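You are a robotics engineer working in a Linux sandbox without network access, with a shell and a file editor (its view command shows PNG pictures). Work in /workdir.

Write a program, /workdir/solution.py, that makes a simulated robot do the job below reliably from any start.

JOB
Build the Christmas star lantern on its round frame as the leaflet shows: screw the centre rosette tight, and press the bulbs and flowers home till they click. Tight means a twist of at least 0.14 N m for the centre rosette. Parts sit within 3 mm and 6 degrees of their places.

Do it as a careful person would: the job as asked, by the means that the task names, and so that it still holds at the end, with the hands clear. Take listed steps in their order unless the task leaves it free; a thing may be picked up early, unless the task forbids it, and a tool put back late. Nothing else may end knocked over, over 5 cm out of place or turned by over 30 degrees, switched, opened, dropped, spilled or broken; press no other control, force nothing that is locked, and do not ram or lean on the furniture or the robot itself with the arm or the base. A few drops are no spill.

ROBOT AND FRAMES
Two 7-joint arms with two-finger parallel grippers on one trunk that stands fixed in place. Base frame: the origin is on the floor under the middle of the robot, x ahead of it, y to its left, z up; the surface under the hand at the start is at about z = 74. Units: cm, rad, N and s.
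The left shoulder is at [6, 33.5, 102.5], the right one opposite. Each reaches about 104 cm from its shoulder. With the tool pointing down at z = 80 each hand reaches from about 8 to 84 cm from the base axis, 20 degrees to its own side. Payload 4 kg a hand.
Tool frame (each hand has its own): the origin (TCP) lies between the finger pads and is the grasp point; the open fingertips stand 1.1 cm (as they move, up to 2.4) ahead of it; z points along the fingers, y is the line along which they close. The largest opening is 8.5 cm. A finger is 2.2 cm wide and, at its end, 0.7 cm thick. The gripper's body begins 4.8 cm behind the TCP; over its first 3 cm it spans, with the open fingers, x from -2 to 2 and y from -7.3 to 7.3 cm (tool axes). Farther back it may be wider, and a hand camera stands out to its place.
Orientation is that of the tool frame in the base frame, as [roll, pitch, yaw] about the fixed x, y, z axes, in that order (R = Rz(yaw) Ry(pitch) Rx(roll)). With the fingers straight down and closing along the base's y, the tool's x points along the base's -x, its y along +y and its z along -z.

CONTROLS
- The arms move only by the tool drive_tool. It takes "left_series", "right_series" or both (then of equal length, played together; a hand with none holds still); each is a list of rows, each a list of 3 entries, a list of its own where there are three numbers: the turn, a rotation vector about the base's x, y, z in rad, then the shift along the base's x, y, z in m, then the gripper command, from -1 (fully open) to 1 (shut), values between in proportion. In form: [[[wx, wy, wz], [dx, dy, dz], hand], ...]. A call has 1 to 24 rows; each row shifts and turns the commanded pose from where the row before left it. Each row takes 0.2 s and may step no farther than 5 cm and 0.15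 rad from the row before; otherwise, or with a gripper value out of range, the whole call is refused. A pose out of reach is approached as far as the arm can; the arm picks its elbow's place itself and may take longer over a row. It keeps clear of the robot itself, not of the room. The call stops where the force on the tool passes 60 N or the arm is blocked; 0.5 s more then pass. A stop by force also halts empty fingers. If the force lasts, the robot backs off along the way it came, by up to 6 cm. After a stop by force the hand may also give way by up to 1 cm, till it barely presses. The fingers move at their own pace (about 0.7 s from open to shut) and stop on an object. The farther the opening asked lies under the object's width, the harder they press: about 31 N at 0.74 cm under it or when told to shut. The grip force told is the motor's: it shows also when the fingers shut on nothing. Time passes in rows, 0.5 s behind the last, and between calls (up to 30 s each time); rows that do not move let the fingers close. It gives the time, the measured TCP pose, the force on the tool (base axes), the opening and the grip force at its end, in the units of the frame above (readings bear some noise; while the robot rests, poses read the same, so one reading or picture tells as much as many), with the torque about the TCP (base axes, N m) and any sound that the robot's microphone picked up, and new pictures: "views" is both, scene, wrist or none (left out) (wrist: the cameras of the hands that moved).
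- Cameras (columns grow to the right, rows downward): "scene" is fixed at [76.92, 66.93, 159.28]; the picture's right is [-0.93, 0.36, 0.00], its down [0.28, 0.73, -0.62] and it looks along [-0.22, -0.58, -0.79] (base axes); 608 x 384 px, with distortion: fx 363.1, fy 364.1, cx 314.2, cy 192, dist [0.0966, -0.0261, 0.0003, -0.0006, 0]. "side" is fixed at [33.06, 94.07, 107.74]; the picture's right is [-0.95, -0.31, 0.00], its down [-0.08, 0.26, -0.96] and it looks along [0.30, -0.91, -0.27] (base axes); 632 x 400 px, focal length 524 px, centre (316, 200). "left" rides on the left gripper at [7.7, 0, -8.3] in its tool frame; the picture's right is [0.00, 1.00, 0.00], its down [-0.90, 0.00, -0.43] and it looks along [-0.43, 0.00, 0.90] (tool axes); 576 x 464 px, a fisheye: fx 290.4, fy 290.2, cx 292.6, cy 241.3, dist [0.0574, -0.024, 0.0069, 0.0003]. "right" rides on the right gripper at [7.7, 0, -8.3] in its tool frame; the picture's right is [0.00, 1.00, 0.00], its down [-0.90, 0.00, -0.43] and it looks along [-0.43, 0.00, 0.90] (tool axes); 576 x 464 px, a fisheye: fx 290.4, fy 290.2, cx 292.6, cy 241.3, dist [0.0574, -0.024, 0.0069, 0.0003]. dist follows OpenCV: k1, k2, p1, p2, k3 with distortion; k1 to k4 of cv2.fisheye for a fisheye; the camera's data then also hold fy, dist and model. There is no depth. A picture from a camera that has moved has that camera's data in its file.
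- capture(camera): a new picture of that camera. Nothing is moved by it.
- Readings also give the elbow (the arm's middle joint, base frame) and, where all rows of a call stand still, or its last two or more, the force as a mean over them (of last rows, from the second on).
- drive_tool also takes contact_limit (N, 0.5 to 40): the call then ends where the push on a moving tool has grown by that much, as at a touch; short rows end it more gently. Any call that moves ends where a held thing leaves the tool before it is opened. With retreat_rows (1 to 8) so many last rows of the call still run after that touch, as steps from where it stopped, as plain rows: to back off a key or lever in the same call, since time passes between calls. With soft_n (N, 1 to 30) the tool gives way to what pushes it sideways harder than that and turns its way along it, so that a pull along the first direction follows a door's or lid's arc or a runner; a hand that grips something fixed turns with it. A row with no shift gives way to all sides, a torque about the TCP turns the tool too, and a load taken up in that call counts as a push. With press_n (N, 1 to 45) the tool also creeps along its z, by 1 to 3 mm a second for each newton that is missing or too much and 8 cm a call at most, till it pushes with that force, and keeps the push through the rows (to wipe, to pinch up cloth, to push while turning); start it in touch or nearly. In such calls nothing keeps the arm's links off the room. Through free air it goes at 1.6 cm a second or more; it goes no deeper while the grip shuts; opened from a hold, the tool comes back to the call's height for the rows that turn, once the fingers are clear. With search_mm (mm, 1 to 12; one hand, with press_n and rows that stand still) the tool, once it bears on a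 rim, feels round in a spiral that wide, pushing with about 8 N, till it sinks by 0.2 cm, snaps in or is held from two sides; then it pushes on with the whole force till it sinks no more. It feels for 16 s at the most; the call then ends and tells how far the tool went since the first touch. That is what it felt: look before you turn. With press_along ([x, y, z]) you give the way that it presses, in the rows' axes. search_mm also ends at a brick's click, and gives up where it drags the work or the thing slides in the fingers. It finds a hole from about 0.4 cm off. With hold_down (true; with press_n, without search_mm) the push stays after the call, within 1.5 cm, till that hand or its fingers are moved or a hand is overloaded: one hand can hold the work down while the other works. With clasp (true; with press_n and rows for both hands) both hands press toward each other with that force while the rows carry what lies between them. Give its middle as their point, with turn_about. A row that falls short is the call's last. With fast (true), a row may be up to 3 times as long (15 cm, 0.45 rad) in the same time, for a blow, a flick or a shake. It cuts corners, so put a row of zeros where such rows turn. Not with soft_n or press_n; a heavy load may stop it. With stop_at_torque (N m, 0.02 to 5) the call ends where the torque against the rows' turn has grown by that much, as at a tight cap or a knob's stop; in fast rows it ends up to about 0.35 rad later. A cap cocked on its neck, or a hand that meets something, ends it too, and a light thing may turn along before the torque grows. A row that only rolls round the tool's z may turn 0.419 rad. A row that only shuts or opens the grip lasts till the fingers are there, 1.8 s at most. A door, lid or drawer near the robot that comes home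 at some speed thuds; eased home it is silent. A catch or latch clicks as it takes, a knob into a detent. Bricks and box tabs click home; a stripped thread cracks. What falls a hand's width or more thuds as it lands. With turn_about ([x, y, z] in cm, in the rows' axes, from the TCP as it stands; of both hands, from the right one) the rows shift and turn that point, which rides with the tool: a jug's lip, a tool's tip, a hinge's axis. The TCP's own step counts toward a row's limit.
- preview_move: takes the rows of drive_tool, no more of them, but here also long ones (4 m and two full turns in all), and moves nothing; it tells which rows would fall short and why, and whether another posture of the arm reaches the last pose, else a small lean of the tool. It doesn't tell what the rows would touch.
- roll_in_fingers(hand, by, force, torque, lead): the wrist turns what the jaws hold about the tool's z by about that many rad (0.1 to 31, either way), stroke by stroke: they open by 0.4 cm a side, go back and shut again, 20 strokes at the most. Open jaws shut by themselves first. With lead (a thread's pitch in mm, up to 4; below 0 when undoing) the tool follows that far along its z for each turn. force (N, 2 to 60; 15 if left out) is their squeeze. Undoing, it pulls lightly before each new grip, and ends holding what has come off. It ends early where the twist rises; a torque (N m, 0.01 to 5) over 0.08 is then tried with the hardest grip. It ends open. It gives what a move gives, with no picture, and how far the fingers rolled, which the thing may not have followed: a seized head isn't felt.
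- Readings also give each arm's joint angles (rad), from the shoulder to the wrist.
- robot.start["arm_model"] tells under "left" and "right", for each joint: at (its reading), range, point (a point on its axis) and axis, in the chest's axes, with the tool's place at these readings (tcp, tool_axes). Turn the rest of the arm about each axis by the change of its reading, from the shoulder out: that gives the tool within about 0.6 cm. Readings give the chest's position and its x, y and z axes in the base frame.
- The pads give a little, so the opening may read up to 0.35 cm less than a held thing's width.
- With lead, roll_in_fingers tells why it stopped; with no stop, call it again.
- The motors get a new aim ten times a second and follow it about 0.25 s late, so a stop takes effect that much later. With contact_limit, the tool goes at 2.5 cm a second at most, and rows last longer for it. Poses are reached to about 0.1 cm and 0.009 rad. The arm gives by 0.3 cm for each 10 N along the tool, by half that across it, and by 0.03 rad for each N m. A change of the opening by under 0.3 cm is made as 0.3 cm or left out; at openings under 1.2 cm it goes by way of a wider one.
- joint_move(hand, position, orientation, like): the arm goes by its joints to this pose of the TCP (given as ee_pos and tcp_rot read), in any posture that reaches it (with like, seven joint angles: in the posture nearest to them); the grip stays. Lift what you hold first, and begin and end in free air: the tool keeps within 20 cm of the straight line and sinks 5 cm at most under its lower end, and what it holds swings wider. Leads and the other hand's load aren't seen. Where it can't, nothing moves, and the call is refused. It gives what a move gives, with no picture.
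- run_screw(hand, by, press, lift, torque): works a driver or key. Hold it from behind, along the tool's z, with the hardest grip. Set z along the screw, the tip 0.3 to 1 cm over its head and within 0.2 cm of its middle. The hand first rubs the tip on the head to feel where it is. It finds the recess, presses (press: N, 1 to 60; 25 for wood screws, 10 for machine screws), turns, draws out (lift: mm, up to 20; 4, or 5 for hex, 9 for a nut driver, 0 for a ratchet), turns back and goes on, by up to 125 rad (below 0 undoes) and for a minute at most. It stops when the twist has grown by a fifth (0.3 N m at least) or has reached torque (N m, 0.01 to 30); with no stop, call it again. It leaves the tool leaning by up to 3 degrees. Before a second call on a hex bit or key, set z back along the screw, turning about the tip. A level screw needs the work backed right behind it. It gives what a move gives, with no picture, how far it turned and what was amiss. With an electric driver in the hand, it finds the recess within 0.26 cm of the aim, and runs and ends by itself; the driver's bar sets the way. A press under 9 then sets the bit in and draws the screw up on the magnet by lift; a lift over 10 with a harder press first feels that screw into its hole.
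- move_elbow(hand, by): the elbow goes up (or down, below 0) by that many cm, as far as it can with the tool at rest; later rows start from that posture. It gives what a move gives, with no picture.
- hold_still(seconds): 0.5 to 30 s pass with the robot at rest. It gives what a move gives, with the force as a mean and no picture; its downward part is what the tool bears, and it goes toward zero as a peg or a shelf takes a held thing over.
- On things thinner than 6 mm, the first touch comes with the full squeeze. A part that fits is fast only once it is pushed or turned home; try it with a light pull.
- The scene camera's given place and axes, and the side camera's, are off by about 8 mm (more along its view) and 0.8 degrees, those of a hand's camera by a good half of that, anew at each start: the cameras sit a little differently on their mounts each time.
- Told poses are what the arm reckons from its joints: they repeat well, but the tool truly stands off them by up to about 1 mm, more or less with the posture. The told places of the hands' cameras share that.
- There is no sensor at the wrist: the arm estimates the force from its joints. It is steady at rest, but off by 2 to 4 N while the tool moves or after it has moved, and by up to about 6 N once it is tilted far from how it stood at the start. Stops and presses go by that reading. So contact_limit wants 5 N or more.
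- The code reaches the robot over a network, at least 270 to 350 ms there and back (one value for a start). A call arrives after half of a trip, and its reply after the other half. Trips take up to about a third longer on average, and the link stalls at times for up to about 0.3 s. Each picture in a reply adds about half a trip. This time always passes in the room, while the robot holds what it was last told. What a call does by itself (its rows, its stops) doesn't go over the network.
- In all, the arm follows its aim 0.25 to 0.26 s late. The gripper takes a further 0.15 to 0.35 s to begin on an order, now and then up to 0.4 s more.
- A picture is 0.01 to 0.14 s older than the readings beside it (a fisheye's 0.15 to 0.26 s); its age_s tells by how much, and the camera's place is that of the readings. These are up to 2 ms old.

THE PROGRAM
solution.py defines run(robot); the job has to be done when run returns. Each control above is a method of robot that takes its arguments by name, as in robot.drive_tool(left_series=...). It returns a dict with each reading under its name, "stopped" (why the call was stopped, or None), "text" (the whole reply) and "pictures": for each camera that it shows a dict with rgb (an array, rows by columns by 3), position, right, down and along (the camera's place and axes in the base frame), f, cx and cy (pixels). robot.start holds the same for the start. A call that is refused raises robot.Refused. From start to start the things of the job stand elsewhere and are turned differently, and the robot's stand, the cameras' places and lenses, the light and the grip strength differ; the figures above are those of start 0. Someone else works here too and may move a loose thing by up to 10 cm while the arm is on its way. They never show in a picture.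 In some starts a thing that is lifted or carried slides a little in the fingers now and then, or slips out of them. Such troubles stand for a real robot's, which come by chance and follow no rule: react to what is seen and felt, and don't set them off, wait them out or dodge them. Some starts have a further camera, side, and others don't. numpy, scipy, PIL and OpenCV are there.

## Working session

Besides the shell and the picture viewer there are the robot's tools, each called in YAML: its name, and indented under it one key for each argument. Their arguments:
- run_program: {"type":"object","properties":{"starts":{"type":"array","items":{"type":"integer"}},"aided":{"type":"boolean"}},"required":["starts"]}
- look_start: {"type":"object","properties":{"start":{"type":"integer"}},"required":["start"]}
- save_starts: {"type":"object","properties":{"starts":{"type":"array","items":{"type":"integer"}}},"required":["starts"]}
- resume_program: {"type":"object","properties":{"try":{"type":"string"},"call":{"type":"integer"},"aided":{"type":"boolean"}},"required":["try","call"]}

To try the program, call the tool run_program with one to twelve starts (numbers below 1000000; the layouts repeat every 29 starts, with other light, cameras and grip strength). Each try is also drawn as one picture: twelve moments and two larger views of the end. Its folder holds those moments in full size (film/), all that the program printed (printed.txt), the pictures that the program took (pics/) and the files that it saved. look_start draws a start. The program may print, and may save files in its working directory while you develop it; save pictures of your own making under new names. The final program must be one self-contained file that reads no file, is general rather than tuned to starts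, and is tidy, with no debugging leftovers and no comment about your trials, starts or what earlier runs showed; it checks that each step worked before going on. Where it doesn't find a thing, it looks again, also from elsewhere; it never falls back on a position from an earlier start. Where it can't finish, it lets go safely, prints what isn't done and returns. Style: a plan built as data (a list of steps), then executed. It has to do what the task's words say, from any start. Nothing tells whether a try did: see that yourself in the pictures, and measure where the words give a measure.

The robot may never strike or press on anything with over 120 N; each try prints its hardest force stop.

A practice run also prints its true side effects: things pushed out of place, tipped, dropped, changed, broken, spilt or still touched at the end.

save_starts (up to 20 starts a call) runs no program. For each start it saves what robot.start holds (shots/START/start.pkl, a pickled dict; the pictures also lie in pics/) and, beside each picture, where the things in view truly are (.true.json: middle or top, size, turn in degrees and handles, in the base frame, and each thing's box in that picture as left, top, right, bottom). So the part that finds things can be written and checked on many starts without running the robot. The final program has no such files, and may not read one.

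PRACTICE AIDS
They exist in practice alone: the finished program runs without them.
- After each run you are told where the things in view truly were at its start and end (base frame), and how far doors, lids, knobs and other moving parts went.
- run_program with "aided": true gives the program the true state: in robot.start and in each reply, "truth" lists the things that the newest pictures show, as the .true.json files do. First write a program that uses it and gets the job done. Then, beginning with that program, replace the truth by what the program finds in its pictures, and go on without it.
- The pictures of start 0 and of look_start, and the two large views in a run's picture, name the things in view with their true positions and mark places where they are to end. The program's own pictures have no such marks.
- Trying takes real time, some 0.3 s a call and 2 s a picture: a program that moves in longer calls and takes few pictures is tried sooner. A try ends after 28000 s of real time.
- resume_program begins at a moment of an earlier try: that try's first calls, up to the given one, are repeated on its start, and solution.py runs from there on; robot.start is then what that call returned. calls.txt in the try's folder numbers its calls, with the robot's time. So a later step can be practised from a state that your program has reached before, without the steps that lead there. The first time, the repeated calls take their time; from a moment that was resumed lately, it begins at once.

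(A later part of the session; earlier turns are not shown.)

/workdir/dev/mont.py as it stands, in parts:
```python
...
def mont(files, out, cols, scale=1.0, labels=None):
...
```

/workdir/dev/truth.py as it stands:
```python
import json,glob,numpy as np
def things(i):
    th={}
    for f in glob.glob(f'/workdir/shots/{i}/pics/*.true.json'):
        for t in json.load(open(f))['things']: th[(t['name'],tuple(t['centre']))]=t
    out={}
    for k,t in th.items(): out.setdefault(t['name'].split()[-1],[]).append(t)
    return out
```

```bash
cd /workdir; ls; ls dev; cat dev/p1_vision.py
```

```text
dev
pics
runs
shots
solution.py
start0
ba.py
ba2.py
base.py
cal0.npy
cal1.npy
cam.py
crop.py
e1.py
e2.py
e3.py
e4.py
e5.py
e6.py
m1.png
m2.png
mont.py
p1_vision.py
p2_things.py
shape.py
t_spot.py
truth.py
"""Builds the star lantern: five points, the centre rosette, five flowers and five bulbs.

Lengths are in cm and angles in degrees. A pose is a 4 x 4 matrix in the base frame. Every part
has its origin in the middle of its foot, on the axis of the hole or stem that it is fitted by.
"""
from dataclasses import dataclass, field, replace

import cv2
import numpy as np
from scipy import ndimage
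from scipy.optimize import least_squares
from scipy.spatial.transform import Rotation

# ---------------------------------------------------------------- geometry

UP = np.array([0.0, 0.0, 1.0])


def toward(angle):
    """Level unit vector(s) at an angle from the base's x."""
    a = np.radians(angle)
    return np.stack([np.cos(a), np.sin(a), np.zeros_like(a)], -1)


def bearing(v):
    return float(np.degrees(np.arctan2(v[1], v[0])))


def wrap(angle, period=360.0):
    return (angle + period / 2) % period - period / 2


def pose(place=(0, 0, 0), yaw=0.0, pitch=0.0):
    T = np.eye(4)
    T[:3, :3] = Rotation.from_euler("yz", [pitch, yaw], degrees=True).as_matrix()
    T[:3, 3] = place
    return T


def nudged(T, change):
    """T, shifted by change[:3] and turned about its origin by the rotation vector change[3:]."""
    T = T.copy()
    T[:3, :3] = Rotation.from_rotvec(change[3:], degrees=True).as_matrix() @ T[:3, :3]
    T[:3, 3] += change[:3]
    return T


def shifted(T, shift):
    return nudged(T, np.r_[shift, 0, 0, 0])


def carry(T, points):
    return np.asarray(points, float) @ T[:3, :3].T + T[:3, 3]


def yaw_of(T):
    return bearing(T[:3, 0])


def lean_of(T):
    return float(np.degrees(np.arccos(np.clip(T[2, 2], -1, 1))))


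def apart(A, B):
    """Level distance between two poses."""
    return float(np.linalg.norm(A[:2, 3] - B[:2, 3]))


def circle(radius, z, x=0.0, n=24):
    return radius * toward(np.arange(n) * 360 / n) + [x, 0, z]


def lathe(*profile):
    """Points on a body of revolution, given as (radius, height) pairs."""
    return np.vstack([circle(radius, z) for radius, z in profile])


def mirrored(z, *half):
    """Polygon that is symmetric about x, from the corners of its left half."""
    corners = list(half) + [(x, -y) for x, y in half[::-1] if y]
    return np.array([(x, y, z) for x, y in corners], float)


def petals(count, outer, tip, z):
    """Scalloped outline with a round petal of radius tip on the x axis."""
    arc = tip * toward(np.linspace(-60, 60, 7)) + [outer - tip, 0, z]
    return np.vstack([carry(pose(yaw=360 * k / count), arc) for k in range(count)])


def spaced(corners, step):
    """Evenly spaced points along a closed line, and the line's direction at each."""
    loop = np.vstack([corners, corners[:1]])
    run = np.r_[0, np.cumsum(np.linalg.norm(np.diff(loop, axis=0), axis=1))]
    n = max(12, int(run[-1] / step))
    at = (np.arange(n) + 0.5) * run[-1] / n

    def point(s):
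        return np.stack([np.interp(s % run[-1], run, loop[:, k]) for k in range(3)], -1)

    along = point(at + 0.05) - point(at - 0.05)
    return point(at), along / np.linalg.norm(along, axis=1, keepdims=True)


# ---------------------------------------------------------------- pictures

# Weights on red, green and blue that are high inside a patch and fall off across its edge.
YELLOW = (1.0, 0.0, -1.0)
RED = (1.0, -1.0, 0.0)
GREEN = (-1.0, 1.0, 0.0)
PALE = (0.0, 0.5, 0.5)
DARK = (-0.33, -0.34, -0.33)


@dataclass
class Patch:
    """A coloured patch of a thing: a flat outline, or the silhouette of a convex solid."""
    points: np.ndarray
    colour: tuple
    solid: bool = False
    step: float = 0.2

    def moved(self, T):
        return replace(self, points=carry(T, self.points))


class View:
    """A hand camera's picture, with the camera's place corrected for how it sits on its mount."""

    def __init__(self, picture, mount):
        self.picture = picture
        self.rgb = cv2.GaussianBlur(np.asarray(picture["rgb"], np.float32), (0, 0), 0.7)
        self.focal = np.array([picture["f"], picture["fy"]])
        self.centre = np.array([picture["cx"], picture["cy"]])
        self.clear = np.ones(self.rgb.shape[:2], np.uint8)
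        self.set_mount(mount)

    def set_mount(self, mount):
        told = np.array([self.picture[k] for k in ("right", "down", "along")], float).T
        self.eye = self.picture["position"] + told @ mount[:3]
        self.axes = told @ Rotation.from_rotvec(mount[3:], degrees=True).as_matrix()

    def project(self, points):
        d = (points - self.eye) @ self.axes
        radius = np.hypot(d[..., 0], d[..., 1]) + 1e-9
        angle = np.minimum(np.arctan2(radius, d[..., 2]), 1.6)
        bent = angle * np.polyval([*self.picture["dist"][::-1], 1.0], angle ** 2)
        return d[..., :2] * (bent / radius)[..., None] * self.focal + self.centre

    def hide(self, solid):
        """Marks what a convex solid covers as not to be used."""
        hull = cv2.convexHull(self.project(solid).astype(np.int32))
        cv2.fillConvexPoly(self.clear, hull, 0)

    def sample(self, pixels):
        """Colours at a grid of pixels, and whether each shows the scene."""
        u, v = pixels.astype(np.float32).transpose(2, 0, 1)
        seen = cv2.remap(self.clear, u, v, cv2.INTER_NEAREST) > 0
        seen &= np.linalg.norm((pixels - self.centre) / self.focal, axis=-1) < 1.08
        return cv2.remap(self.rgb, u, v, cv2.INTER_LINEAR), seen

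    def from_above(self, centre, half, cell):
        """The level plane through centre as a map: its points, their colours, which are seen."""
        steps = np.arange(-half, half + cell / 2, cell)
        points = np.stack(np.broadcast_arrays(steps[:, None], steps[None, :], 0.0), -1) + centre
        return (points, *self.sample(self.project(points)))

    def outline(self, patch):
        """Points along a patch's edge as seen from here, and the outward normals in the picture."""
        corners = patch.points
        if patch.solid:
            rays = corners - self.eye
            ahead = rays.mean(0) / np.linalg.norm(rays.mean(0))
            across = np.linalg.svd(ahead[None])[2][1:]
            flat = rays @ across.T / (rays @ ahead)[:, None]
            corners = corners[cv2.convexHull(flat.astype(np.float32), returnPoints=False)[:, 0]]
        points, along = spaced(corners, patch.step)
        pixels = self.project(points)
        normals = (self.project(points + 0.02 * along) - pixels)[:, ::-1] * [1, -1]
        normals /= np.linalg.norm(normals, axis=1, keepdims=True) + 1e-9
        return points, normals * np.sign(np.sum((pixels - pixels.mean(0)) * normals))


class Edges:
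    """How strongly a view shows the expected edge at and beside each point of some patches."""

    def __init__(self, view, patches, reach):
        outlines = [view.outline(patch) for patch in patches]
        self.view = view
        self.points = np.vstack([points for points, _ in outlines])
        self.normals = np.vstack([normals for _, normals in outlines])
        self.owner = np.repeat(np.arange(len(patches)), [len(points) for points, _ in outlines])
        self.pixels = view.project(self.points)
        self.offsets = np.arange(-reach, reach + 0.25, 0.5)
        wider = np.arange(-reach - 1, reach + 1.25, 0.5)
        rgb, seen = view.sample(self.pixels[:, None] + wider[:, None] * self.normals[:, None])
        colours = np.array([patch.colour for patch in patches])[self.owner]
        level = np.einsum("nkc,nc->nk", rgb, colours)
        light = ndimage.uniform_filter1d(rgb.max(2), 17, axis=1, mode="nearest")[:, 2:-2] + 20
        self.strength = (level[:, :-4] - level[:, 4:]) / light * (seen[:, :-4] & seen[:, 4:])
        self.seen = seen[:, len(wider) // 2]

    def nearest(self, spread):
        """Offset of the best edge near each point, in pixels, and its weight from 0 to 1."""
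        s = self.strength
        peak = np.zeros(s.shape, bool)
        peak[:, 1:-1] = (s[:, 1:-1] >= s[:, :-2]) & (s[:, 1:-1] > s[:, 2:])
        best = np.argmax(peak * s * np.exp(-0.5 * (self.offsets / spread) ** 2), axis=1)
        rows, k = np.arange(len(s)), np.clip(best, 1, s.shape[1] - 2)
        left, top, right = s[rows, k - 1], s[rows, k], s[rows, k + 1]
        fine = np.clip(0.25 * (right - left) / np.maximum(2 * top - left - right, 1e-6), -0.25, 0.25)
        return self.offsets[k] + fine, np.clip((top - 0.03) / 0.08, 0, 1) * peak[rows, best]

    def slopes(self, origin):
        """How far each point moves along its normal for each of the six changes of a pose."""
        arms = self.points - origin
        moves = [np.broadcast_to(axis, arms.shape) for axis in np.eye(3)]
        moves += [np.radians(np.cross(axis, arms)) for axis in np.eye(3)]
        return np.stack([np.sum((self.view.project(self.points + 0.01 * move) - self.pixels)
                                * self.normals, 1) / 0.01 for move in moves], 1)

    def votes(self, shifts):
        """Mean edge strength for each row of shifts along the normals."""
        k = np.clip(np.rint((shifts - self.offsets[0]) * 2).astype(int), 0, len(self.offsets) - 1)
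        return np.clip(self.strength, -0.05, 0.2)[np.arange(len(self.points)), k].mean(1)


@dataclass
class Match:
    """A pose fitted to pictures, and how well the last of them bears it out."""
    pose: np.ndarray
    support: float  # share of the outline in view that lies on an edge
    seen: float  # share of the outline that is in view
    shares: np.ndarray  # for each patch, the share of its outline that lies on an edge
    marks: tuple  # the points that lie on an edge (thing's axes), the edge's pixels and normals


def glance(view, patches, T):
    """A quick, rough score for a thing lying near the pose T."""
    edges = Edges(view, [patch.moved(T) for patch in patches], 3)
    return np.clip(edges.strength.max(1), 0, 0.25).mean()


def fit(views, patches, guess, slack, search=0.0, twist=0.0):
    """Fits a thing's patches to one or more views.

    slack says how far each of the six pose values may be expected to stray from the guess;
    search (cm) and twist (degrees) span a level search in the last view that is made first.
    """
    T = guess
    if search:
        scale = views[-1].focal[0] / np.linalg.norm(T[:3, 3] - views[-1].eye)
        edges = Edges(views[-1], [p.moved(T) for p in patches], np.ceil(1.5 * search * scale) + 6)
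        steps = np.linspace(-search, search, 2 * int(np.clip(search * scale / 1.5, 2, 10)) + 1)
        turns = np.linspace(-twist, twist, 2 * int(np.ceil(twist / 2)) + 1)
        changes = np.stack(np.meshgrid(steps, steps, 0, 0, 0, turns), -1).reshape(-1, 6)
        T = nudged(T, changes[np.argmax(edges.votes(changes @ edges.slopes(T[:3, 3]).T))])
    prior = np.diag(np.r_[1 / np.maximum(slack, 1e-4), 2.0] ** 2)
    for spread in (5.0, 3.5, 2.5, 2.0, 2.0):
        placed = [patch.moved(T) for patch in patches]
        edges = [Edges(view, placed, np.ceil(2 * spread)) for view in views]
        offset, weight = np.hstack([e.nearest(spread) for e in edges])
        # A seventh value lets all edges swell or shrink together, as blur and glare make them.
        slopes = np.c_[np.vstack([e.slopes(T[:3, 3]) for e in edges]), np.ones(len(offset))]
        turned = Rotation.from_matrix(T[:3, :3] @ guess[:3, :3].T).as_rotvec(degrees=True)
        strayed = np.r_[T[:3, 3] - guess[:3, 3], turned, 0]
        change = np.zeros(7)
        for _ in range(4):
            w = 0.25 * weight / (1 + ((offset - slopes @ change) / (0.4 * spread)) ** 2)
            change = np.linalg.solve(slopes.T @ (slopes * w[:, None]) + prior,
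                                     slopes.T @ (w * offset) - prior @ strayed)
        before, T = T, nudged(T, change[:6])
    last, n = edges[-1], len(edges[-1].points)
    on = ((weight > 0.3) & (np.abs(offset - slopes @ change) < 1.3))[-n:]
    marks = (carry(np.linalg.inv(before), last.points[on]),
             (last.pixels + offset[-n:, None] * last.normals)[on], last.normals[on])
    return Match(T, on.sum() / max(last.seen.sum(), 1), last.seen.mean(),
                 np.bincount(last.owner, on) / np.bincount(last.owner), marks)


def ring_mean(values, seen, inner, outer, cell):
    """For each cell of a map, the mean over a ring around it and the share of the ring in view."""
    n = int(np.ceil(outer / cell))
    radius = cell * np.hypot(*np.mgrid[-n:n + 1, -n:n + 1])
    ring = ((radius >= inner) & (radius <= outer)).astype(np.float32)
    total, share = (cv2.filter2D(np.float32(v), -1, ring / ring.sum(), borderType=cv2.BORDER_CONSTANT)
                    for v in (values * seen, seen))
    return total / np.maximum(share, 1e-3), share


def peaks(points, score, least, gap, most):
    """The points of a map at the highest peaks of a score; gap is in cells."""
    rows, columns = np.nonzero((score == ndimage.maximum_filter(score, 2 * gap + 1)) & (score > least))
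    best = np.argsort(-score[rows, columns])[:most]
    return points[rows[best], columns[best]]
```

```bash
cd /workdir; cat dev/p2_things.py; cat dev/base.py; cat dev/t_spot.py
```

```text
# ---------------------------------------------------------------- the lantern kit

FRAME_HEIGHT = 1.4  # the frame's face above the table
FRAME_RADIUS = 14.8
TRAY_HEIGHT = 0.6
SOCKET_RING, PIN_RING, PEG_RING = 6.6, 10.2, 10.8


@dataclass(eq=False)
class Kind:
    """What one kind of part looks like, how it is held and where it goes on the frame."""
    name: str
    hand: str
    patches: list  # the first is the round heart by which the part is spotted
    heart: tuple  # its radius and height
    body: np.ndarray  # convex hull
    period: float  # the turn after which it looks the same; 0 if it is round
    stands: float  # its foot above the table, where it is laid out
    width: float  # between the pads
    low: float  # the fingers' lowest corner above its foot
    tilts: tuple  # leans of the tool with which it may be held, the best first
    ring: float  # its seats: distance from the frame's middle, first bearing, height of the foot
    first: float
    seat: float
    post: float  # its foot above the seat when it just meets the post or socket
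    travel: float  # what is left of that once it has slid on freely
    clicks: bool = False

    def place(self, slot):
        """Its pose on the frame, in the frame's axes."""
        angle = self.first + 72.0 * slot
        return pose(self.ring * toward(angle) + self.seat * UP, angle)


POINT_OUTLINE = ((7.3, 0.27), (-2.2, 2.92), (-4.92, 0.97))
BULB_GLASS = Patch(lathe((0.75, 2.1), (0.97, 2.7), (1.0, 3.1), (0.8, 3.8), (0.35, 4.5)), YELLOW, True, 0.15)

POINT = Kind(
    "star point", "left",
    [Patch(circle(0.78, 1.6), DARK, step=0.15),
     Patch(circle(0.32, 1.6, PIN_RING - SOCKET_RING), DARK, step=0.15),
     Patch(mirrored(1.6, (3.11, 0), (-1.77, 1.73), (-3.93, 0)), PALE, step=0.25),
     Patch(mirrored(1.6, (7.21, 0.18), (-2.18, 2.78), (-4.83, 0.88)), RED, step=0.4)],
    heart=(0.8, 1.6), body=np.vstack([mirrored(z, *POINT_OUTLINE) for z in (0, 1.6)]), period=360,
    stands=TRAY_HEIGHT, width=4.6, low=0.4, tilts=(10, 20, 30, 0),
    ring=SOCKET_RING, first=0, seat=0.0, post=1.6, travel=0.0)
ROSETTE = Kind(
    "centre rosette", "right",
    [Patch(circle(1.13, 2.02), RED, step=0.12), Patch(petals(10, 2.65, 0.7, 2.0), YELLOW)],
    heart=(1.13, 2.0), body=lathe((2.7, 0), (2.7, 2.1)), period=36,
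    stands=TRAY_HEIGHT, width=5.2, low=0.4, tilts=(25, 32, 15),
    ring=0.0, first=0, seat=1.6, post=1.2, travel=0.4)
FLOWER = Kind(
    "flower", "right",
    [Patch(circle(0.95, 1.56), YELLOW, step=0.12), Patch(petals(8, 2.1, 0.65, 1.55), GREEN)],
    heart=(0.95, 1.55), body=lathe((2.2, 0), (2.2, 1.7)), period=45,
    stands=TRAY_HEIGHT, width=4.3, low=0.35, tilts=(27, 33, 39, 15),
    ring=PEG_RING, first=36, seat=0.0, post=0.75, travel=0.15, clicks=True)
BULB = Kind(
    "bulb", "right", [BULB_GLASS],
    heart=(1.0, 3.1), body=lathe((0.3, 0), (0.9, 1.0), (1.05, 3.1), (0.4, 4.5)), period=0,
    stands=TRAY_HEIGHT + 0.2, width=2.0, low=1.4, tilts=(27, 33, 15),
    ring=SOCKET_RING, first=0, seat=0.6, post=1.0, travel=0.15, clicks=True)
KINDS = (POINT, ROSETTE, FLOWER, BULB)

BOSS = Patch(lathe((1.17, 0), (1.17, 1.4)), YELLOW, True)
PIN = Patch(lathe((0.25, 0), (0.25, 0.72), (0.1, 0.92)) + [PIN_RING - SOCKET_RING, 0, 0], YELLOW, True, 0.15)
PEG = Patch(lathe((0.35, 0), (0.35, 0.55), (0.3, 0.6)), YELLOW, True, 0.15)
SOCKET = Patch(circle(0.43, 1.5), DARK, step=0.12)


def frame_patches(fitted):
    """What there is to see of the frame, given the (kind, slot) pairs that are on it."""
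    patches = [replace(ROSETTE.patches[0].moved(ROSETTE.place(0)), step=0.4)
               if (ROSETTE, 0) in fitted else BOSS]
    for slot in range(5):
        arm = replace(POINT.patches[2], step=0.7) if (POINT, slot) in fitted else PIN
        gap = replace(FLOWER.patches[0], step=0.3) if (FLOWER, slot) in fitted else PEG
        patches += [arm.moved(POINT.place(slot)), gap.moved(FLOWER.place(slot))]
        if (BULB, slot) not in fitted:
            patches.append(SOCKET.moved(POINT.place(slot)))
    return patches


def spot_frame(view, table, fitted):
    """Looks for the frame anywhere in a view: first its pale disc, then what stands on it."""
    cell = 0.4
    below = np.r_[view.eye[:2] + 25 * view.axes[:2, 2], table + FRAME_HEIGHT]
    points, rgb, seen = view.from_above(below, 48, cell)
    pale = np.minimum(rgb[..., 2] / (rgb[..., 0] + 10), 1.0)
    inside, share = ring_mean(pale, seen, FRAME_RADIUS - 2.5, FRAME_RADIUS - 0.5, cell)
    outside, _ = ring_mean(pale, seen, FRAME_RADIUS + 0.3, FRAME_RADIUS + 2.3, cell)
    patches = frame_patches(fitted)
    for centre in peaks(points, (inside - outside) * share, 0.04, 10, 3):
        yaws = sorted(np.arange(-36, 36, 3.0), key=lambda a: -glance(view, patches, pose(centre, a)))
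        match = max((fit([view], patches, pose(centre, yaw), [2, 2, 1.5, 0, 0, 5], 1.5, 3) for yaw in yaws[:4]),
                    key=lambda m: m.support)
        if match.support > 0.6 and match.seen > 0.4:
            return match
    return None


def convincing(kind, match):
    """Whether a match is surely a part of this kind."""
    if match.seen < 0.6 or match.shares[0] < 0.5:
        return False
    return match.support > 0.8 if kind is BULB else match.shares[1:].max() > 0.55 and match.support > 0.6


def spot_parts(view, kind, table):
    """The poses of all upright parts of a kind that a view shows."""
    cell, (radius, height) = 0.15, kind.heart
    below = np.r_[view.eye[:2] + 20 * view.axes[:2, 2], table + kind.stands + height]
    points, rgb, seen = view.from_above(below, 26, cell)
    level = rgb @ kind.patches[0].colour
    inside, share = ring_mean(level, seen, 0, radius - 0.15, cell)
    outside, _ = ring_mean(level, seen, radius + 0.15, radius + 0.6, cell)
    light, _ = ring_mean(rgb.max(2), seen, 0, radius + 0.6, cell)
    found = []
    for heart in peaks(points, (inside - outside) / (light + 20) * (share > 0.9), 0.15, 8, 14):
        foot = heart - height * UP
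        yaws = np.arange(0, kind.period or 1, min(9, kind.period / 5) or 1)
        yaw = max(yaws, key=lambda a: glance(view, kind.patches, pose(foot, a)))
        slack = [1, 1, 0.1 if kind is BULB else 0.5, 0, 0, 8 if kind.period else 0]
        match = fit([view], kind.patches, pose(foot, yaw), slack, 0.3, 4 if kind.period else 0)
        if convincing(kind, match) and all(apart(match.pose, T) > 1.5 for T in found):
            found.append(match.pose)
    return found

import numpy as np, pickle, cv2
from scipy.spatial.transform import Rotation as Rot
def Rz(a): return Rot.from_euler('z',a,degrees=True).as_matrix()
def orient(h,t): return Rot.from_euler('yz',[-t,h],degrees=True).as_matrix()@np.diag([1.,-1.,-1.])
CAM=np.array([7.7,0,-8.3])
class A:
    def __init__(s,robot):
        s.r=robot; s.last=robot.start
        s.g={h:(-1. if robot.start[h+'_gripper_width']>8.3 else (1. if robot.start[h+'_grip_force']>5 else 1-2*robot.start[h+'_gripper_width']/8.5)) for h in ('left','right')}
    def pos(s,h): return np.array(s.last[h+'_ee_pos'],float)
    def rot(s,h): return Rot.from_euler('xyz',s.last[h+'_tcp_rot']).as_matrix()
    def ht(s,h):
        R=s.rot(h); hd=np.degrees(np.arctan2(R[0,1],-R[1,1]))
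        lo=-220 if h=='left' else -140
        hd=(hd-lo)%360+lo
        return hd,np.degrees(np.arctan2(R[2,0],-R[2,2]))
    def show(s,h,tag=''):
        l=s.last
        extra=[x for x in l['text'].split('\n') if not x.startswith(('left_','right_','chest','time_s','left joints','right joints'))]
        print(tag,h[0],'t',l['time_s'],l[h+'_ee_pos'],np.round(s.ht(h),1),'F',l.get(h+'_mean force',l[h+'_ft_force']),'M',l[h+'_moment'],'w',l[h+'_gripper_width'],l[h+'_grip_force'],*extra)
    def drive(s,h,rows,**k):
        s.last=s.r.drive_tool(**{h+'_series':rows},**k); return s.last
    def still(s,h,n=1): return [[[0,0,0],[0,0,0],s.g[h]]]*n
    def move(s,h,p=None,hd=None,t=None,w=None,step=4.0,rest=1,**k):
        if w is not None: s.g[h]=float(np.clip(1-2*w/8.5,-1,1))
        d=np.zeros(3) if p is None else np.array(p,float)-s.pos(h)
        h0,t0=s.ht(h)
        keep=hd is None and t is None
        hd=h0 if hd is None else hd; t=t0 if t is None else t
        n=int(max(1,np.ceil(np.linalg.norm(d)/step),np.ceil(np.hypot(hd-h0,t-t0)/7.5)))
        rows=[];R=s.rot(h)
        for i in range(1,n+1):
            R2=R if keep else orient(h0+(hd-h0)*i/n,t0+(t-t0)*i/n)
            rows.append([list(Rot.from_matrix(R2@R.T).as_rotvec()),list(d/n/100),s.g[h]]);R=R2
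        rows+=s.still(h,rest)
        while rows:
            s.drive(h,rows[:24],**k); rows=rows[24:]
            if s.last['stopped']: break
        return s.last
    def cap(s,c):
        s.shot=s.r.capture(camera=c); return s.shot['pictures'][c]
    def look(s,h,cam,hd,t):
        p=np.array(cam,float)-orient(hd,t)@CAM
        s.move(h,p,hd,t,rest=3); s.show(h,str(p.round(1))); print('   ',s.last[h+'_joint angles'],s.last[h+'_elbow']); return s.cap(h)
    def exact(s,h,p,hd=None,t=None,**k):
        s.move(h,p,hd,t,rest=2,**k)
        for i in range(3):
            if np.linalg.norm(s.pos(h)-p)<0.03: break
            s.move(h,p,hd,t,rest=1)
def U(a): return np.array([np.cos(np.radians(a)),np.sin(np.radians(a)),0.])
def ahead(w): return 1.1+5.715*np.sqrt(1-((w-1)/11.43)**2)-4.313
Z=np.array([0,0,1.])
import sys,pickle,time; sys.path.insert(0,'/workdir/dev')
exec(open('/workdir/dev/p1_vision.py').read()+open('/workdir/dev/p2_things.py').read())
from truth import things
np.set_printoptions(precision=2,suppress=True,linewidth=170)
for i in range(29):
    d=pickle.load(open(f'/workdir/shots/{i}/start.pkl','rb')); t=things(i); out=[]
    f=t['frame'][0]; c=np.array(f['centre'][:2])-0.9*toward(f['yaw']+90.)[:2]
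    t0=time.time()
    for h in ('left','right'):
        v=View(d['pictures'][h],np.zeros(6)); m=spot_frame(v,74,set())
        out.append(None if m is None else (m.pose[:3,3]-np.r_[c,75.4],round(wrap(yaw_of(m.pose)-f['yaw']-90,72),1),round(float(m.support),2)))
    print(i,*out,[len(spot_parts(v,k,74)) for k in KINDS[1:]],round(time.time()-t0,1))
```

```bash
cd /workdir; cat dev/truth.py dev/cam.py dev/mont.py; ls runs; cat dev/e5.py; cat dev/e6.py; python -c "
import sys; sys.path.insert(0,'dev')
from truth import things
import pprint
pprint.pprint(things(3))"
```

```text
import json,glob,numpy as np
def things(i):
    th={}
    for f in glob.glob(f'/workdir/shots/{i}/pics/*.true.json'):
        for t in json.load(open(f))['things']: th[(t['name'],tuple(t['centre']))]=t
    out={}
    for k,t in th.items(): out.setdefault(t['name'].split()[-1],[]).append(t)
    return out
import numpy as np, cv2, json
def load(path):
    p=json.load(open(path.replace('.png','.json')))
    p={k:(np.array(v,float) if isinstance(v,list) else v) for k,v in p.items()}
    p['rgb']=cv2.imread(path)[:,:,::-1].copy()
    return p
def project(p,X):
    X=np.asarray(X,float); d=X-p['position']
    x,y,z=d@p['right'],d@p['down'],d@p['along']
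    fy=p.get('fy',p['f'])
    if p.get('model')=='fisheye':
        r=np.hypot(x,y); th=np.arctan2(r,z); k=p['dist']; t2=th*th
        s=th*(1+t2*(k[0]+t2*(k[1]+t2*(k[2]+t2*k[3]))))/np.maximum(r,1e-9)
        u,v=x*s,y*s
    else:
        u,v=x/z,y/z
        if 'dist' in p:
            k1,k2,p1,p2,k3=p['dist']; r2=u*u+v*v; s=1+r2*(k1+r2*(k2+r2*k3))
            u,v=u*s+2*p1*u*v+p2*(r2+2*u*u),v*s+p1*(r2+2*v*v)+2*p2*u*v
    return np.stack([p['f']*u+p['cx'],fy*v+p['cy']],-1)
def ray(p,uv):
    uv=np.asarray(uv,float); fy=p.get('fy',p['f'])
    a=(uv[...,0]-p['cx'])/p['f']; b=(uv[...,1]-p['cy'])/fy
    if p.get('model')=='fisheye':
        rd=np.hypot(a,b); th=rd.copy(); k=p['dist']
        for _ in range(12):
            t2=th*th; th=rd/(1+t2*(k[0]+t2*(k[1]+t2*(k[2]+t2*k[3]))))
        s=np.sin(th)/np.maximum(rd,1e-9); x,y,z=a*s,b*s,np.cos(th)
    else:
        x,y=a.copy(),b.copy()
        if 'dist' in p:
            k1,k2,p1,p2,k3=p['dist']
            for _ in range(12):
                r2=x*x+y*y; s=1+r2*(k1+r2*(k2+r2*k3))
                x,y=(a-2*p1*x*y-p2*(r2+2*x*x))/s,(b-p1*(r2+2*y*y)-2*p2*x*y)/s
        z=np.ones_like(x)
    d=x[...,None]*p['right']+y[...,None]*p['down']+z[...,None]*p['along']
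    return d/np.linalg.norm(d,axis=-1,keepdims=True)
def onplane(p,uv,z):
    d=ray(p,uv); t=(z-p['position'][2])/d[...,2]
    return p['position']+d*t[...,None]
def tri(ps,uvs):
    A=np.zeros((3,3));b=np.zeros(3)
    for p,uv in zip(ps,uvs):
        d=ray(p,np.array([uv]))[0];M=np.eye(3)-np.outer(d,d);A+=M;b+=M@p['position']
    X=np.linalg.solve(A,b)
    return X,[np.round(project(p,X)-uv,1) for p,uv in zip(ps,uvs)]
def top(p,c,z,half,res):
    # picture as seen from the robot: up = +x, left = +y
    n=int(2*half/res); g=(np.arange(n)-(n-1)/2)*res
    X=np.stack(np.broadcast_arrays(c[0]-g[:,None],c[1]-g[None,:],z),-1)
    uv=project(p,X).astype(np.float32)
    return cv2.remap(p['rgb'],uv[...,0],uv[...,1],cv2.INTER_CUBIC)
from scipy.spatial.transform import Rotation as Rot
def fix(p,k):
    B=np.array([p['right'],p['down'],p['along']]).T
    q=dict(p); q['position']=p['position']+B@k[:3]; B=B@Rot.from_rotvec(k[3:6]).as_matrix()
    q['right'],q['down'],q['along']=B.T; return q
def grid(im,half,step=1):
    im=im.copy(); n=im.shape[0]; s=n/(2*half)
    for k in np.arange(-int(half),int(half)+1,step):
        u=int(round((n-1)/2+k*s)); ov=im.copy()
        cv2.line(ov,(u,0),(u,n),(255,255,0),1); cv2.line(ov,(0,u),(n,u),(255,255,0),1); im=cv2.addWeighted(ov,0.6 if k==0 else 0.25,im,0.4 if k==0 else 0.75,0)
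    return im
import sys, cv2, numpy as np
def mont(files, out, cols, scale=1.0, labels=None):
    ims=[cv2.imread(f) if isinstance(f,str) else f for f in files]
    h=max(i.shape[0] for i in ims); w=max(i.shape[1] for i in ims)
    rows=(len(ims)+cols-1)//cols
    M=np.zeros((rows*h,cols*w,3),np.uint8)
    for k,i in enumerate(ims):
        i=i.copy()
        if labels: cv2.putText(i,str(labels[k]),(5,20),0,0.7,(255,0,255),2)
        M[k//cols*h:k//cols*h+i.shape[0],k%cols*w:k%cols*w+i.shape[1]]=i
    M=cv2.resize(M,None,fx=scale,fy=scale,interpolation=cv2.INTER_AREA if scale<1 else cv2.INTER_CUBIC)
    cv2.imwrite(out,M)
003_start11
004_start0
005_start0
006_start0
007_start0
008_start0
009_start0
010_start0
def run(robot):
    a=A(robot); h='right'
    c=np.array([63.35,4.80,77.0]); yaw=1.64
    a.move('left',[45,35,100])
    foot=np.array([64.6,-35.45,74.6]); hd=18-2+72
    p=foot+Z*(0.5+ahead(5.2))
    a.move(h,p+Z*8,hd,0,w=7.2); a.move(h,p+Z*3,hd,0,rest=2); a.cap(h)
    a.move(h,p,hd,0,step=1.5); a.show(h,'at '+str(p.round(2)))
    a.move(h,w=0,rest=3); a.show(h,'shut')
    a.move(h,p+Z*8,rest=2); a.cap(h)
    q=c+p-foot
    a.move(h,q+Z*6,hd,0)
    a.move(h,q+Z*1.8,hd,0,rest=2); a.show(h,'hover '+str(q.round(2))); a.cap(h); a.cap('side')
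    a.move(h,a.pos(h)-Z*2.0,step=0.25,rest=2,contact_limit=6); a.show(h,'touch')
    a.drive(h,a.still(h,5),press_n=10,search_mm=4); a.show(h,'search'); a.cap(h)
    print(a.last['text'])
    for i in range(4):
        a.last=robot.roll_in_fingers(hand=h,by=6.3,force=15,torque=0.2,lead=1.0); a.show(h,'roll'); print([k for k in a.last if not k.startswith(('left_','right_'))]); a.cap(h); a.cap('side')
def run(robot):
    a=A(robot); h='right'
    a.show(h); a.cap(h)
    def turn(deg,n=1,**k):
        a.drive(h,[[[0,0,-np.radians(deg)/n],[0,0,0],a.g[h]]]*n+a.still(h,2),**k); a.show(h,'turn %g'%deg)
    turn(-20,3); turn(5); turn(5); turn(2); turn(2); turn(2);turn(2)
    a.move(h,w=0,rest=3); a.show(h,'shut')
    for i in range(10): turn(2)
    a.cap(h)
    a.move(h,w=6.5,rest=3); a.show(h,'open')
    turn(2);turn(2); a.cap(h)
{'bulb': [{'box': [71, 285, 90, 306],
           'centre': [70.1, -9.6, 77.0],
           'foot_top_z': [74.8, 79.3],
           'name': 'lantern bulb',
           'size': [2.0, 2.0, 4.5],
           'tilt': 0,
           'yaw': -94.0},
          {'box': [52, 282, 71, 303],
           'centre': [69.7, -14.1, 77.0],
           'foot_top_z': [74.8, 79.3],
           'name': 'lantern bulb',
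           'size': [2.0, 2.0, 4.5],
           'tilt': 0,
           'yaw': -94.0},
          {'box': [35, 280, 54, 299],
           'centre': [69.4, -18.6, 77.0],
           'foot_top_z': [74.8, 79.3],
           'name': 'lantern bulb',
           'size': [2.0, 2.0, 4.5],
           'tilt': 0,
           'yaw': -94.0},
          {'box': [20, 276, 38, 295],
           'centre': [69.0, -23.1, 77.0],
           'foot_top_z': [74.8, 79.3],
           'name': 'lantern bulb',
           'size': [2.0, 2.0, 4.5],
           'tilt': 0,
           'yaw': -94.0},
          {'box': [6, 274, 24, 293],
           'centre': [68.7, -27.6, 77.0],
           'foot_top_z': [74.8, 79.3],
           'name': 'lantern bulb',
           'size': [2.0, 2.0, 4.5],
           'tilt': 0,
           'yaw': -94.0}],
 'flower': [{'box': [41, 165, 71, 199],
             'centre': [51.0, -9.2, 75.5],
             'foot_top_z': [74.6, 76.4],
             'name': 'shell flower',
             'size': [4.3, 4.3, 1.8],
             'tilt': 0,
             'yaw': -94.0},
            {'box': [10, 168, 37, 199],
             'centre': [50.4, -17.1, 75.5],
             'foot_top_z': [74.6, 76.4],
             'name': 'shell flower',
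             'size': [4.3, 4.3, 1.8],
             'tilt': 0,
             'yaw': -94.0},
            {'box': [-15, 170, 9, 199],
             'centre': [49.8, -25.1, 75.5],
             'foot_top_z': [74.6, 76.4],
             'name': 'shell flower',
             'size': [4.3, 4.3, 1.8],
             'tilt': 0,
             'yaw': -94.0},
            {'box': [55, 225, 81, 254],
             'centre': [60.5, -9.9, 75.5],
             'foot_top_z': [74.6, 76.4],
             'name': 'shell flower',
             'size': [4.3, 4.3, 1.8],
             'tilt': 0,
             'yaw': -94.0},
            {'box': [24, 223, 48, 250],
             'centre': [59.9, -17.9, 75.5],
             'foot_top_z': [74.6, 76.4],
             'name': 'shell flower',
             'size': [4.3, 4.3, 1.8],
             'tilt': 0,
             'yaw': -94.0}],
 'frame': [{'box': [111, 102, 323, 321],
            'centre': [59.6, 15.0, 76.1],
            'foot_top_z': [74.0, 78.2],
            'name': 'round lantern frame',
            'size': [29.6, 31.4, 4.2],
            'tilt': 0,
            'yaw': -88.0}],
 'point': [{'box': [475, 133, 524, 225],
            'centre': [52.1, 54.7, 75.4],
            'foot_top_z': [74.6, 76.2],
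            'name': 'star point',
            'size': [5.9, 12.3, 1.6],
            'tilt': 0,
            'yaw': -93.0},
           {'box': [425, 127, 475, 224],
            'centre': [52.0, 46.3, 75.4],
            'foot_top_z': [74.6, 76.2],
            'name': 'star point',
            'size': [5.9, 12.3, 1.6],
            'tilt': 0,
            'yaw': -90.0},
           {'box': [361, 122, 416, 223],
            'centre': [52.0, 37.9, 75.4],
            'foot_top_z': [74.6, 76.2],
            'name': 'star point',
            'size': [5.9, 12.3, 1.6],
            'tilt': 0,
            'yaw': -87.0},
           {'box': [428, 228, 468, 302],
            'centre': [65.7, 50.6, 75.4],
            'foot_top_z': [74.6, 76.2],
            'name': 'star point',
            'size': [5.9, 12.3, 1.6],
            'tilt': 0,
            'yaw': 87.0},
           {'box': [377, 227, 418, 307],
            'centre': [65.7, 41.9, 75.4],
            'foot_top_z': [74.6, 76.2],
            'name': 'star point',
            'size': [5.9, 12.3, 1.6],
            'tilt': 0,
            'yaw': 90.0}]}
```

View /workdir/start0/pics/000_scene.png

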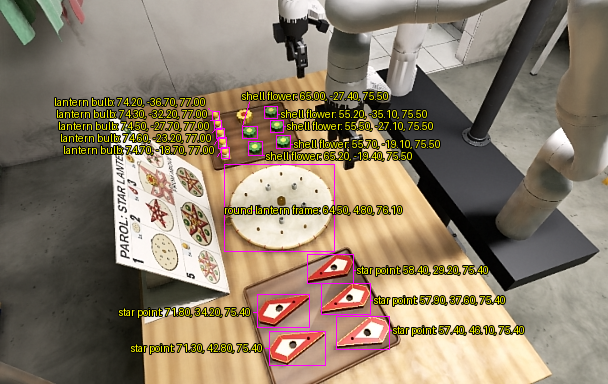

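View /workdir/start0/pics/000_right.png

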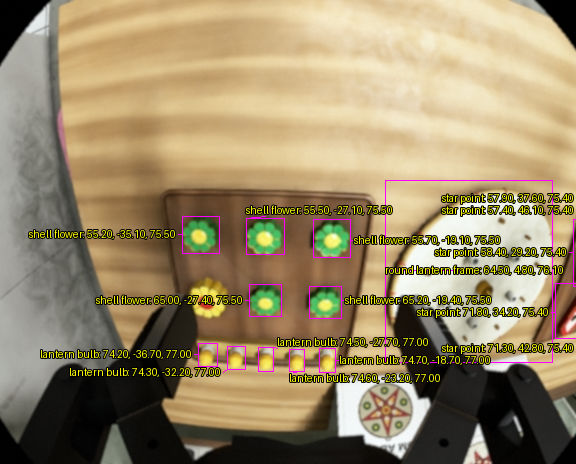

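```bash
cd /workdir; for r in 005 006 007 008 009; do echo $r; ls runs/${r}_start0/pics | grep png | tr '\n' ' '; echo; done; cat runs/008_start0/calls.txt | head -60; cat runs/008_start0/pics/$(ls runs/008_start0/pics | grep json | head -1)
```

```text
005
000_left.png 000_right.png 000_scene.png 000_side.png 002_left.png 005_left.png 007_left.png 009_left.png 012_left.png 014_left.png 017_left.png 019_left.png 022_left.png 024_left.png 027_left.png 029_left.png 032_left.png 034_left.png 037_right.png 039_right.png 042_right.png 044_right.png 
006
000_left.png 000_right.png 000_scene.png 000_side.png 003_left.png 006_left.png 008_left.png 011_left.png 013_left.png 016_left.png 018_left.png 021_left.png 023_left.png 026_left.png 028_left.png 031_left.png 035_left.png 037_left.png 041_right.png 044_right.png 046_right.png 049_right.png 051_right.png 054_right.png 056_right.png 059_right.png 061_right.png 065_right.png 067_right.png 
007
000_left.png 000_right.png 000_scene.png 000_side.png 010_left.png 018_left.png 020_left.png 028_left.png 029_side.png 031_left.png 035_left.png 043_left.png 050_left.png 052_left.png 060_left.png 061_side.png 064_left.png 067_left.png 075_left.png 082_left.png 084_left.png 091_left.png 093_side.png 095_left.png 099_left.png 106_left.png 113_left.png 115_left.png 121_left.png 122_side.png 124_left.png 128_left.png 135_left.png 142_left.png 144_left.png 151_left.png 152_side.png 155_left.png 158_left.png 
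008
000_left.png 000_right.png 000_scene.png 000_side.png 026_right.png 031_right.png 035_right.png 036_side.png 039_right.png 042_right.png 046_right.png 051_right.png 055_right.png 056_side.png 060_right.png 063_right.png 067_right.png 072_right.png 076_right.png 077_side.png 079_right.png 083_right.png 087_right.png 092_right.png 095_right.png 096_side.png 099_right.png 102_right.png 106_right.png 111_right.png 114_right.png 115_side.png 120_right.png 123_right.png 
009
000_left.png 000_right.png 000_scene.png 000_side.png 005_right.png 010_right.png 014_right.png 015_side.png 020_right.png 023_right.png 024_side.png 027_right.png 028_side.png 031_right.png 032_side.png 035_right.png 036_side.png 
1 2.1 s drive_tool
2 7.6 s drive_tool
3 8.9 s drive_tool
4 10.1 s drive_tool
5 11.5 s drive_tool
6 12.8 s drive_tool
7 14.2 s drive_tool
8 15.6 s drive_tool
9 16.8 s drive_tool
10 18.1 s drive_tool
11 19.4 s drive_tool
12 20.7 s drive_tool
13 22.0 s drive_tool
14 23.3 s drive_tool
15 24.6 s drive_tool
16 25.9 s drive_tool
17 27.3 s drive_tool
18 28.6 s drive_tool
19 30.2 s drive_tool
20 32.1 s drive_tool
21 32.5 s capture
22 34.1 s drive_tool
23 36.4 s drive_tool
24 38.1 s drive_tool
25 38.6 s capture
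26 42.0 s drive_tool
27 43.7 s drive_tool
28 44.1 s capture
29 44.7 s capture
30 48.8 s drive_tool
31 49.1 s capture
32 51.7 s drive_tool
33 53.4 s drive_tool
34 53.8 s capture
35 57.6 s drive_tool
36 59.3 s drive_tool
37 59.7 s capture
38 61.6 s drive_tool
39 63.9 s drive_tool
40 65.6 s drive_tool
41 66.1 s capture
42 70.0 s drive_tool
43 71.7 s drive_tool
44 72.1 s capture
45 72.6 s capture
46 74.7 s drive_tool
47 78.6 s drive_tool
48 79.1 s capture
49 81.1 s drive_tool
50 82.8 s drive_tool
51 83.2 s capture
52 86.2 s drive_tool
53 87.9 s drive_tool
54 88.2 s capture
55 90.1 s drive_tool
56 92.2 s drive_tool
57 93.9 s drive_tool
58 94.3 s capture
59 97.0 s drive_tool
60 98.7 s drive_tool
{"position": [44.14, 16.17, 111.62], "right": [-0.0028, 1.0, -0.0035], "down": [0.9033, 0.004, 0.4289], "along": [0.4289, -0.002, -0.9033], "f": 290.4, "cx": 292.6, "cy": 241.3, "fy": 290.2, "dist": [0.0574, -0.024, 0.0069, 0.0003], "model": "fisheye", "age_s": 0.214}
```

```bash
cd /workdir; python -c "
import sys; sys.path.insert(0,'dev')
from mont import mont
f=['runs/007_start0/pics/010_left.png','runs/007_start0/pics/018_left.png','runs/007_start0/pics/020_left.png','runs/008_start0/pics/026_right.png','runs/008_start0/pics/031_right.png','runs/008_start0/pics/087_right.png','runs/008_start0/pics/083_right.png','runs/009_start0/pics/010_right.png','runs/008_start0/pics/000_left.png']
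mont(f,'dev/m1.png',3,1.0,labels=range(9))"
```

```text
(no output)
```

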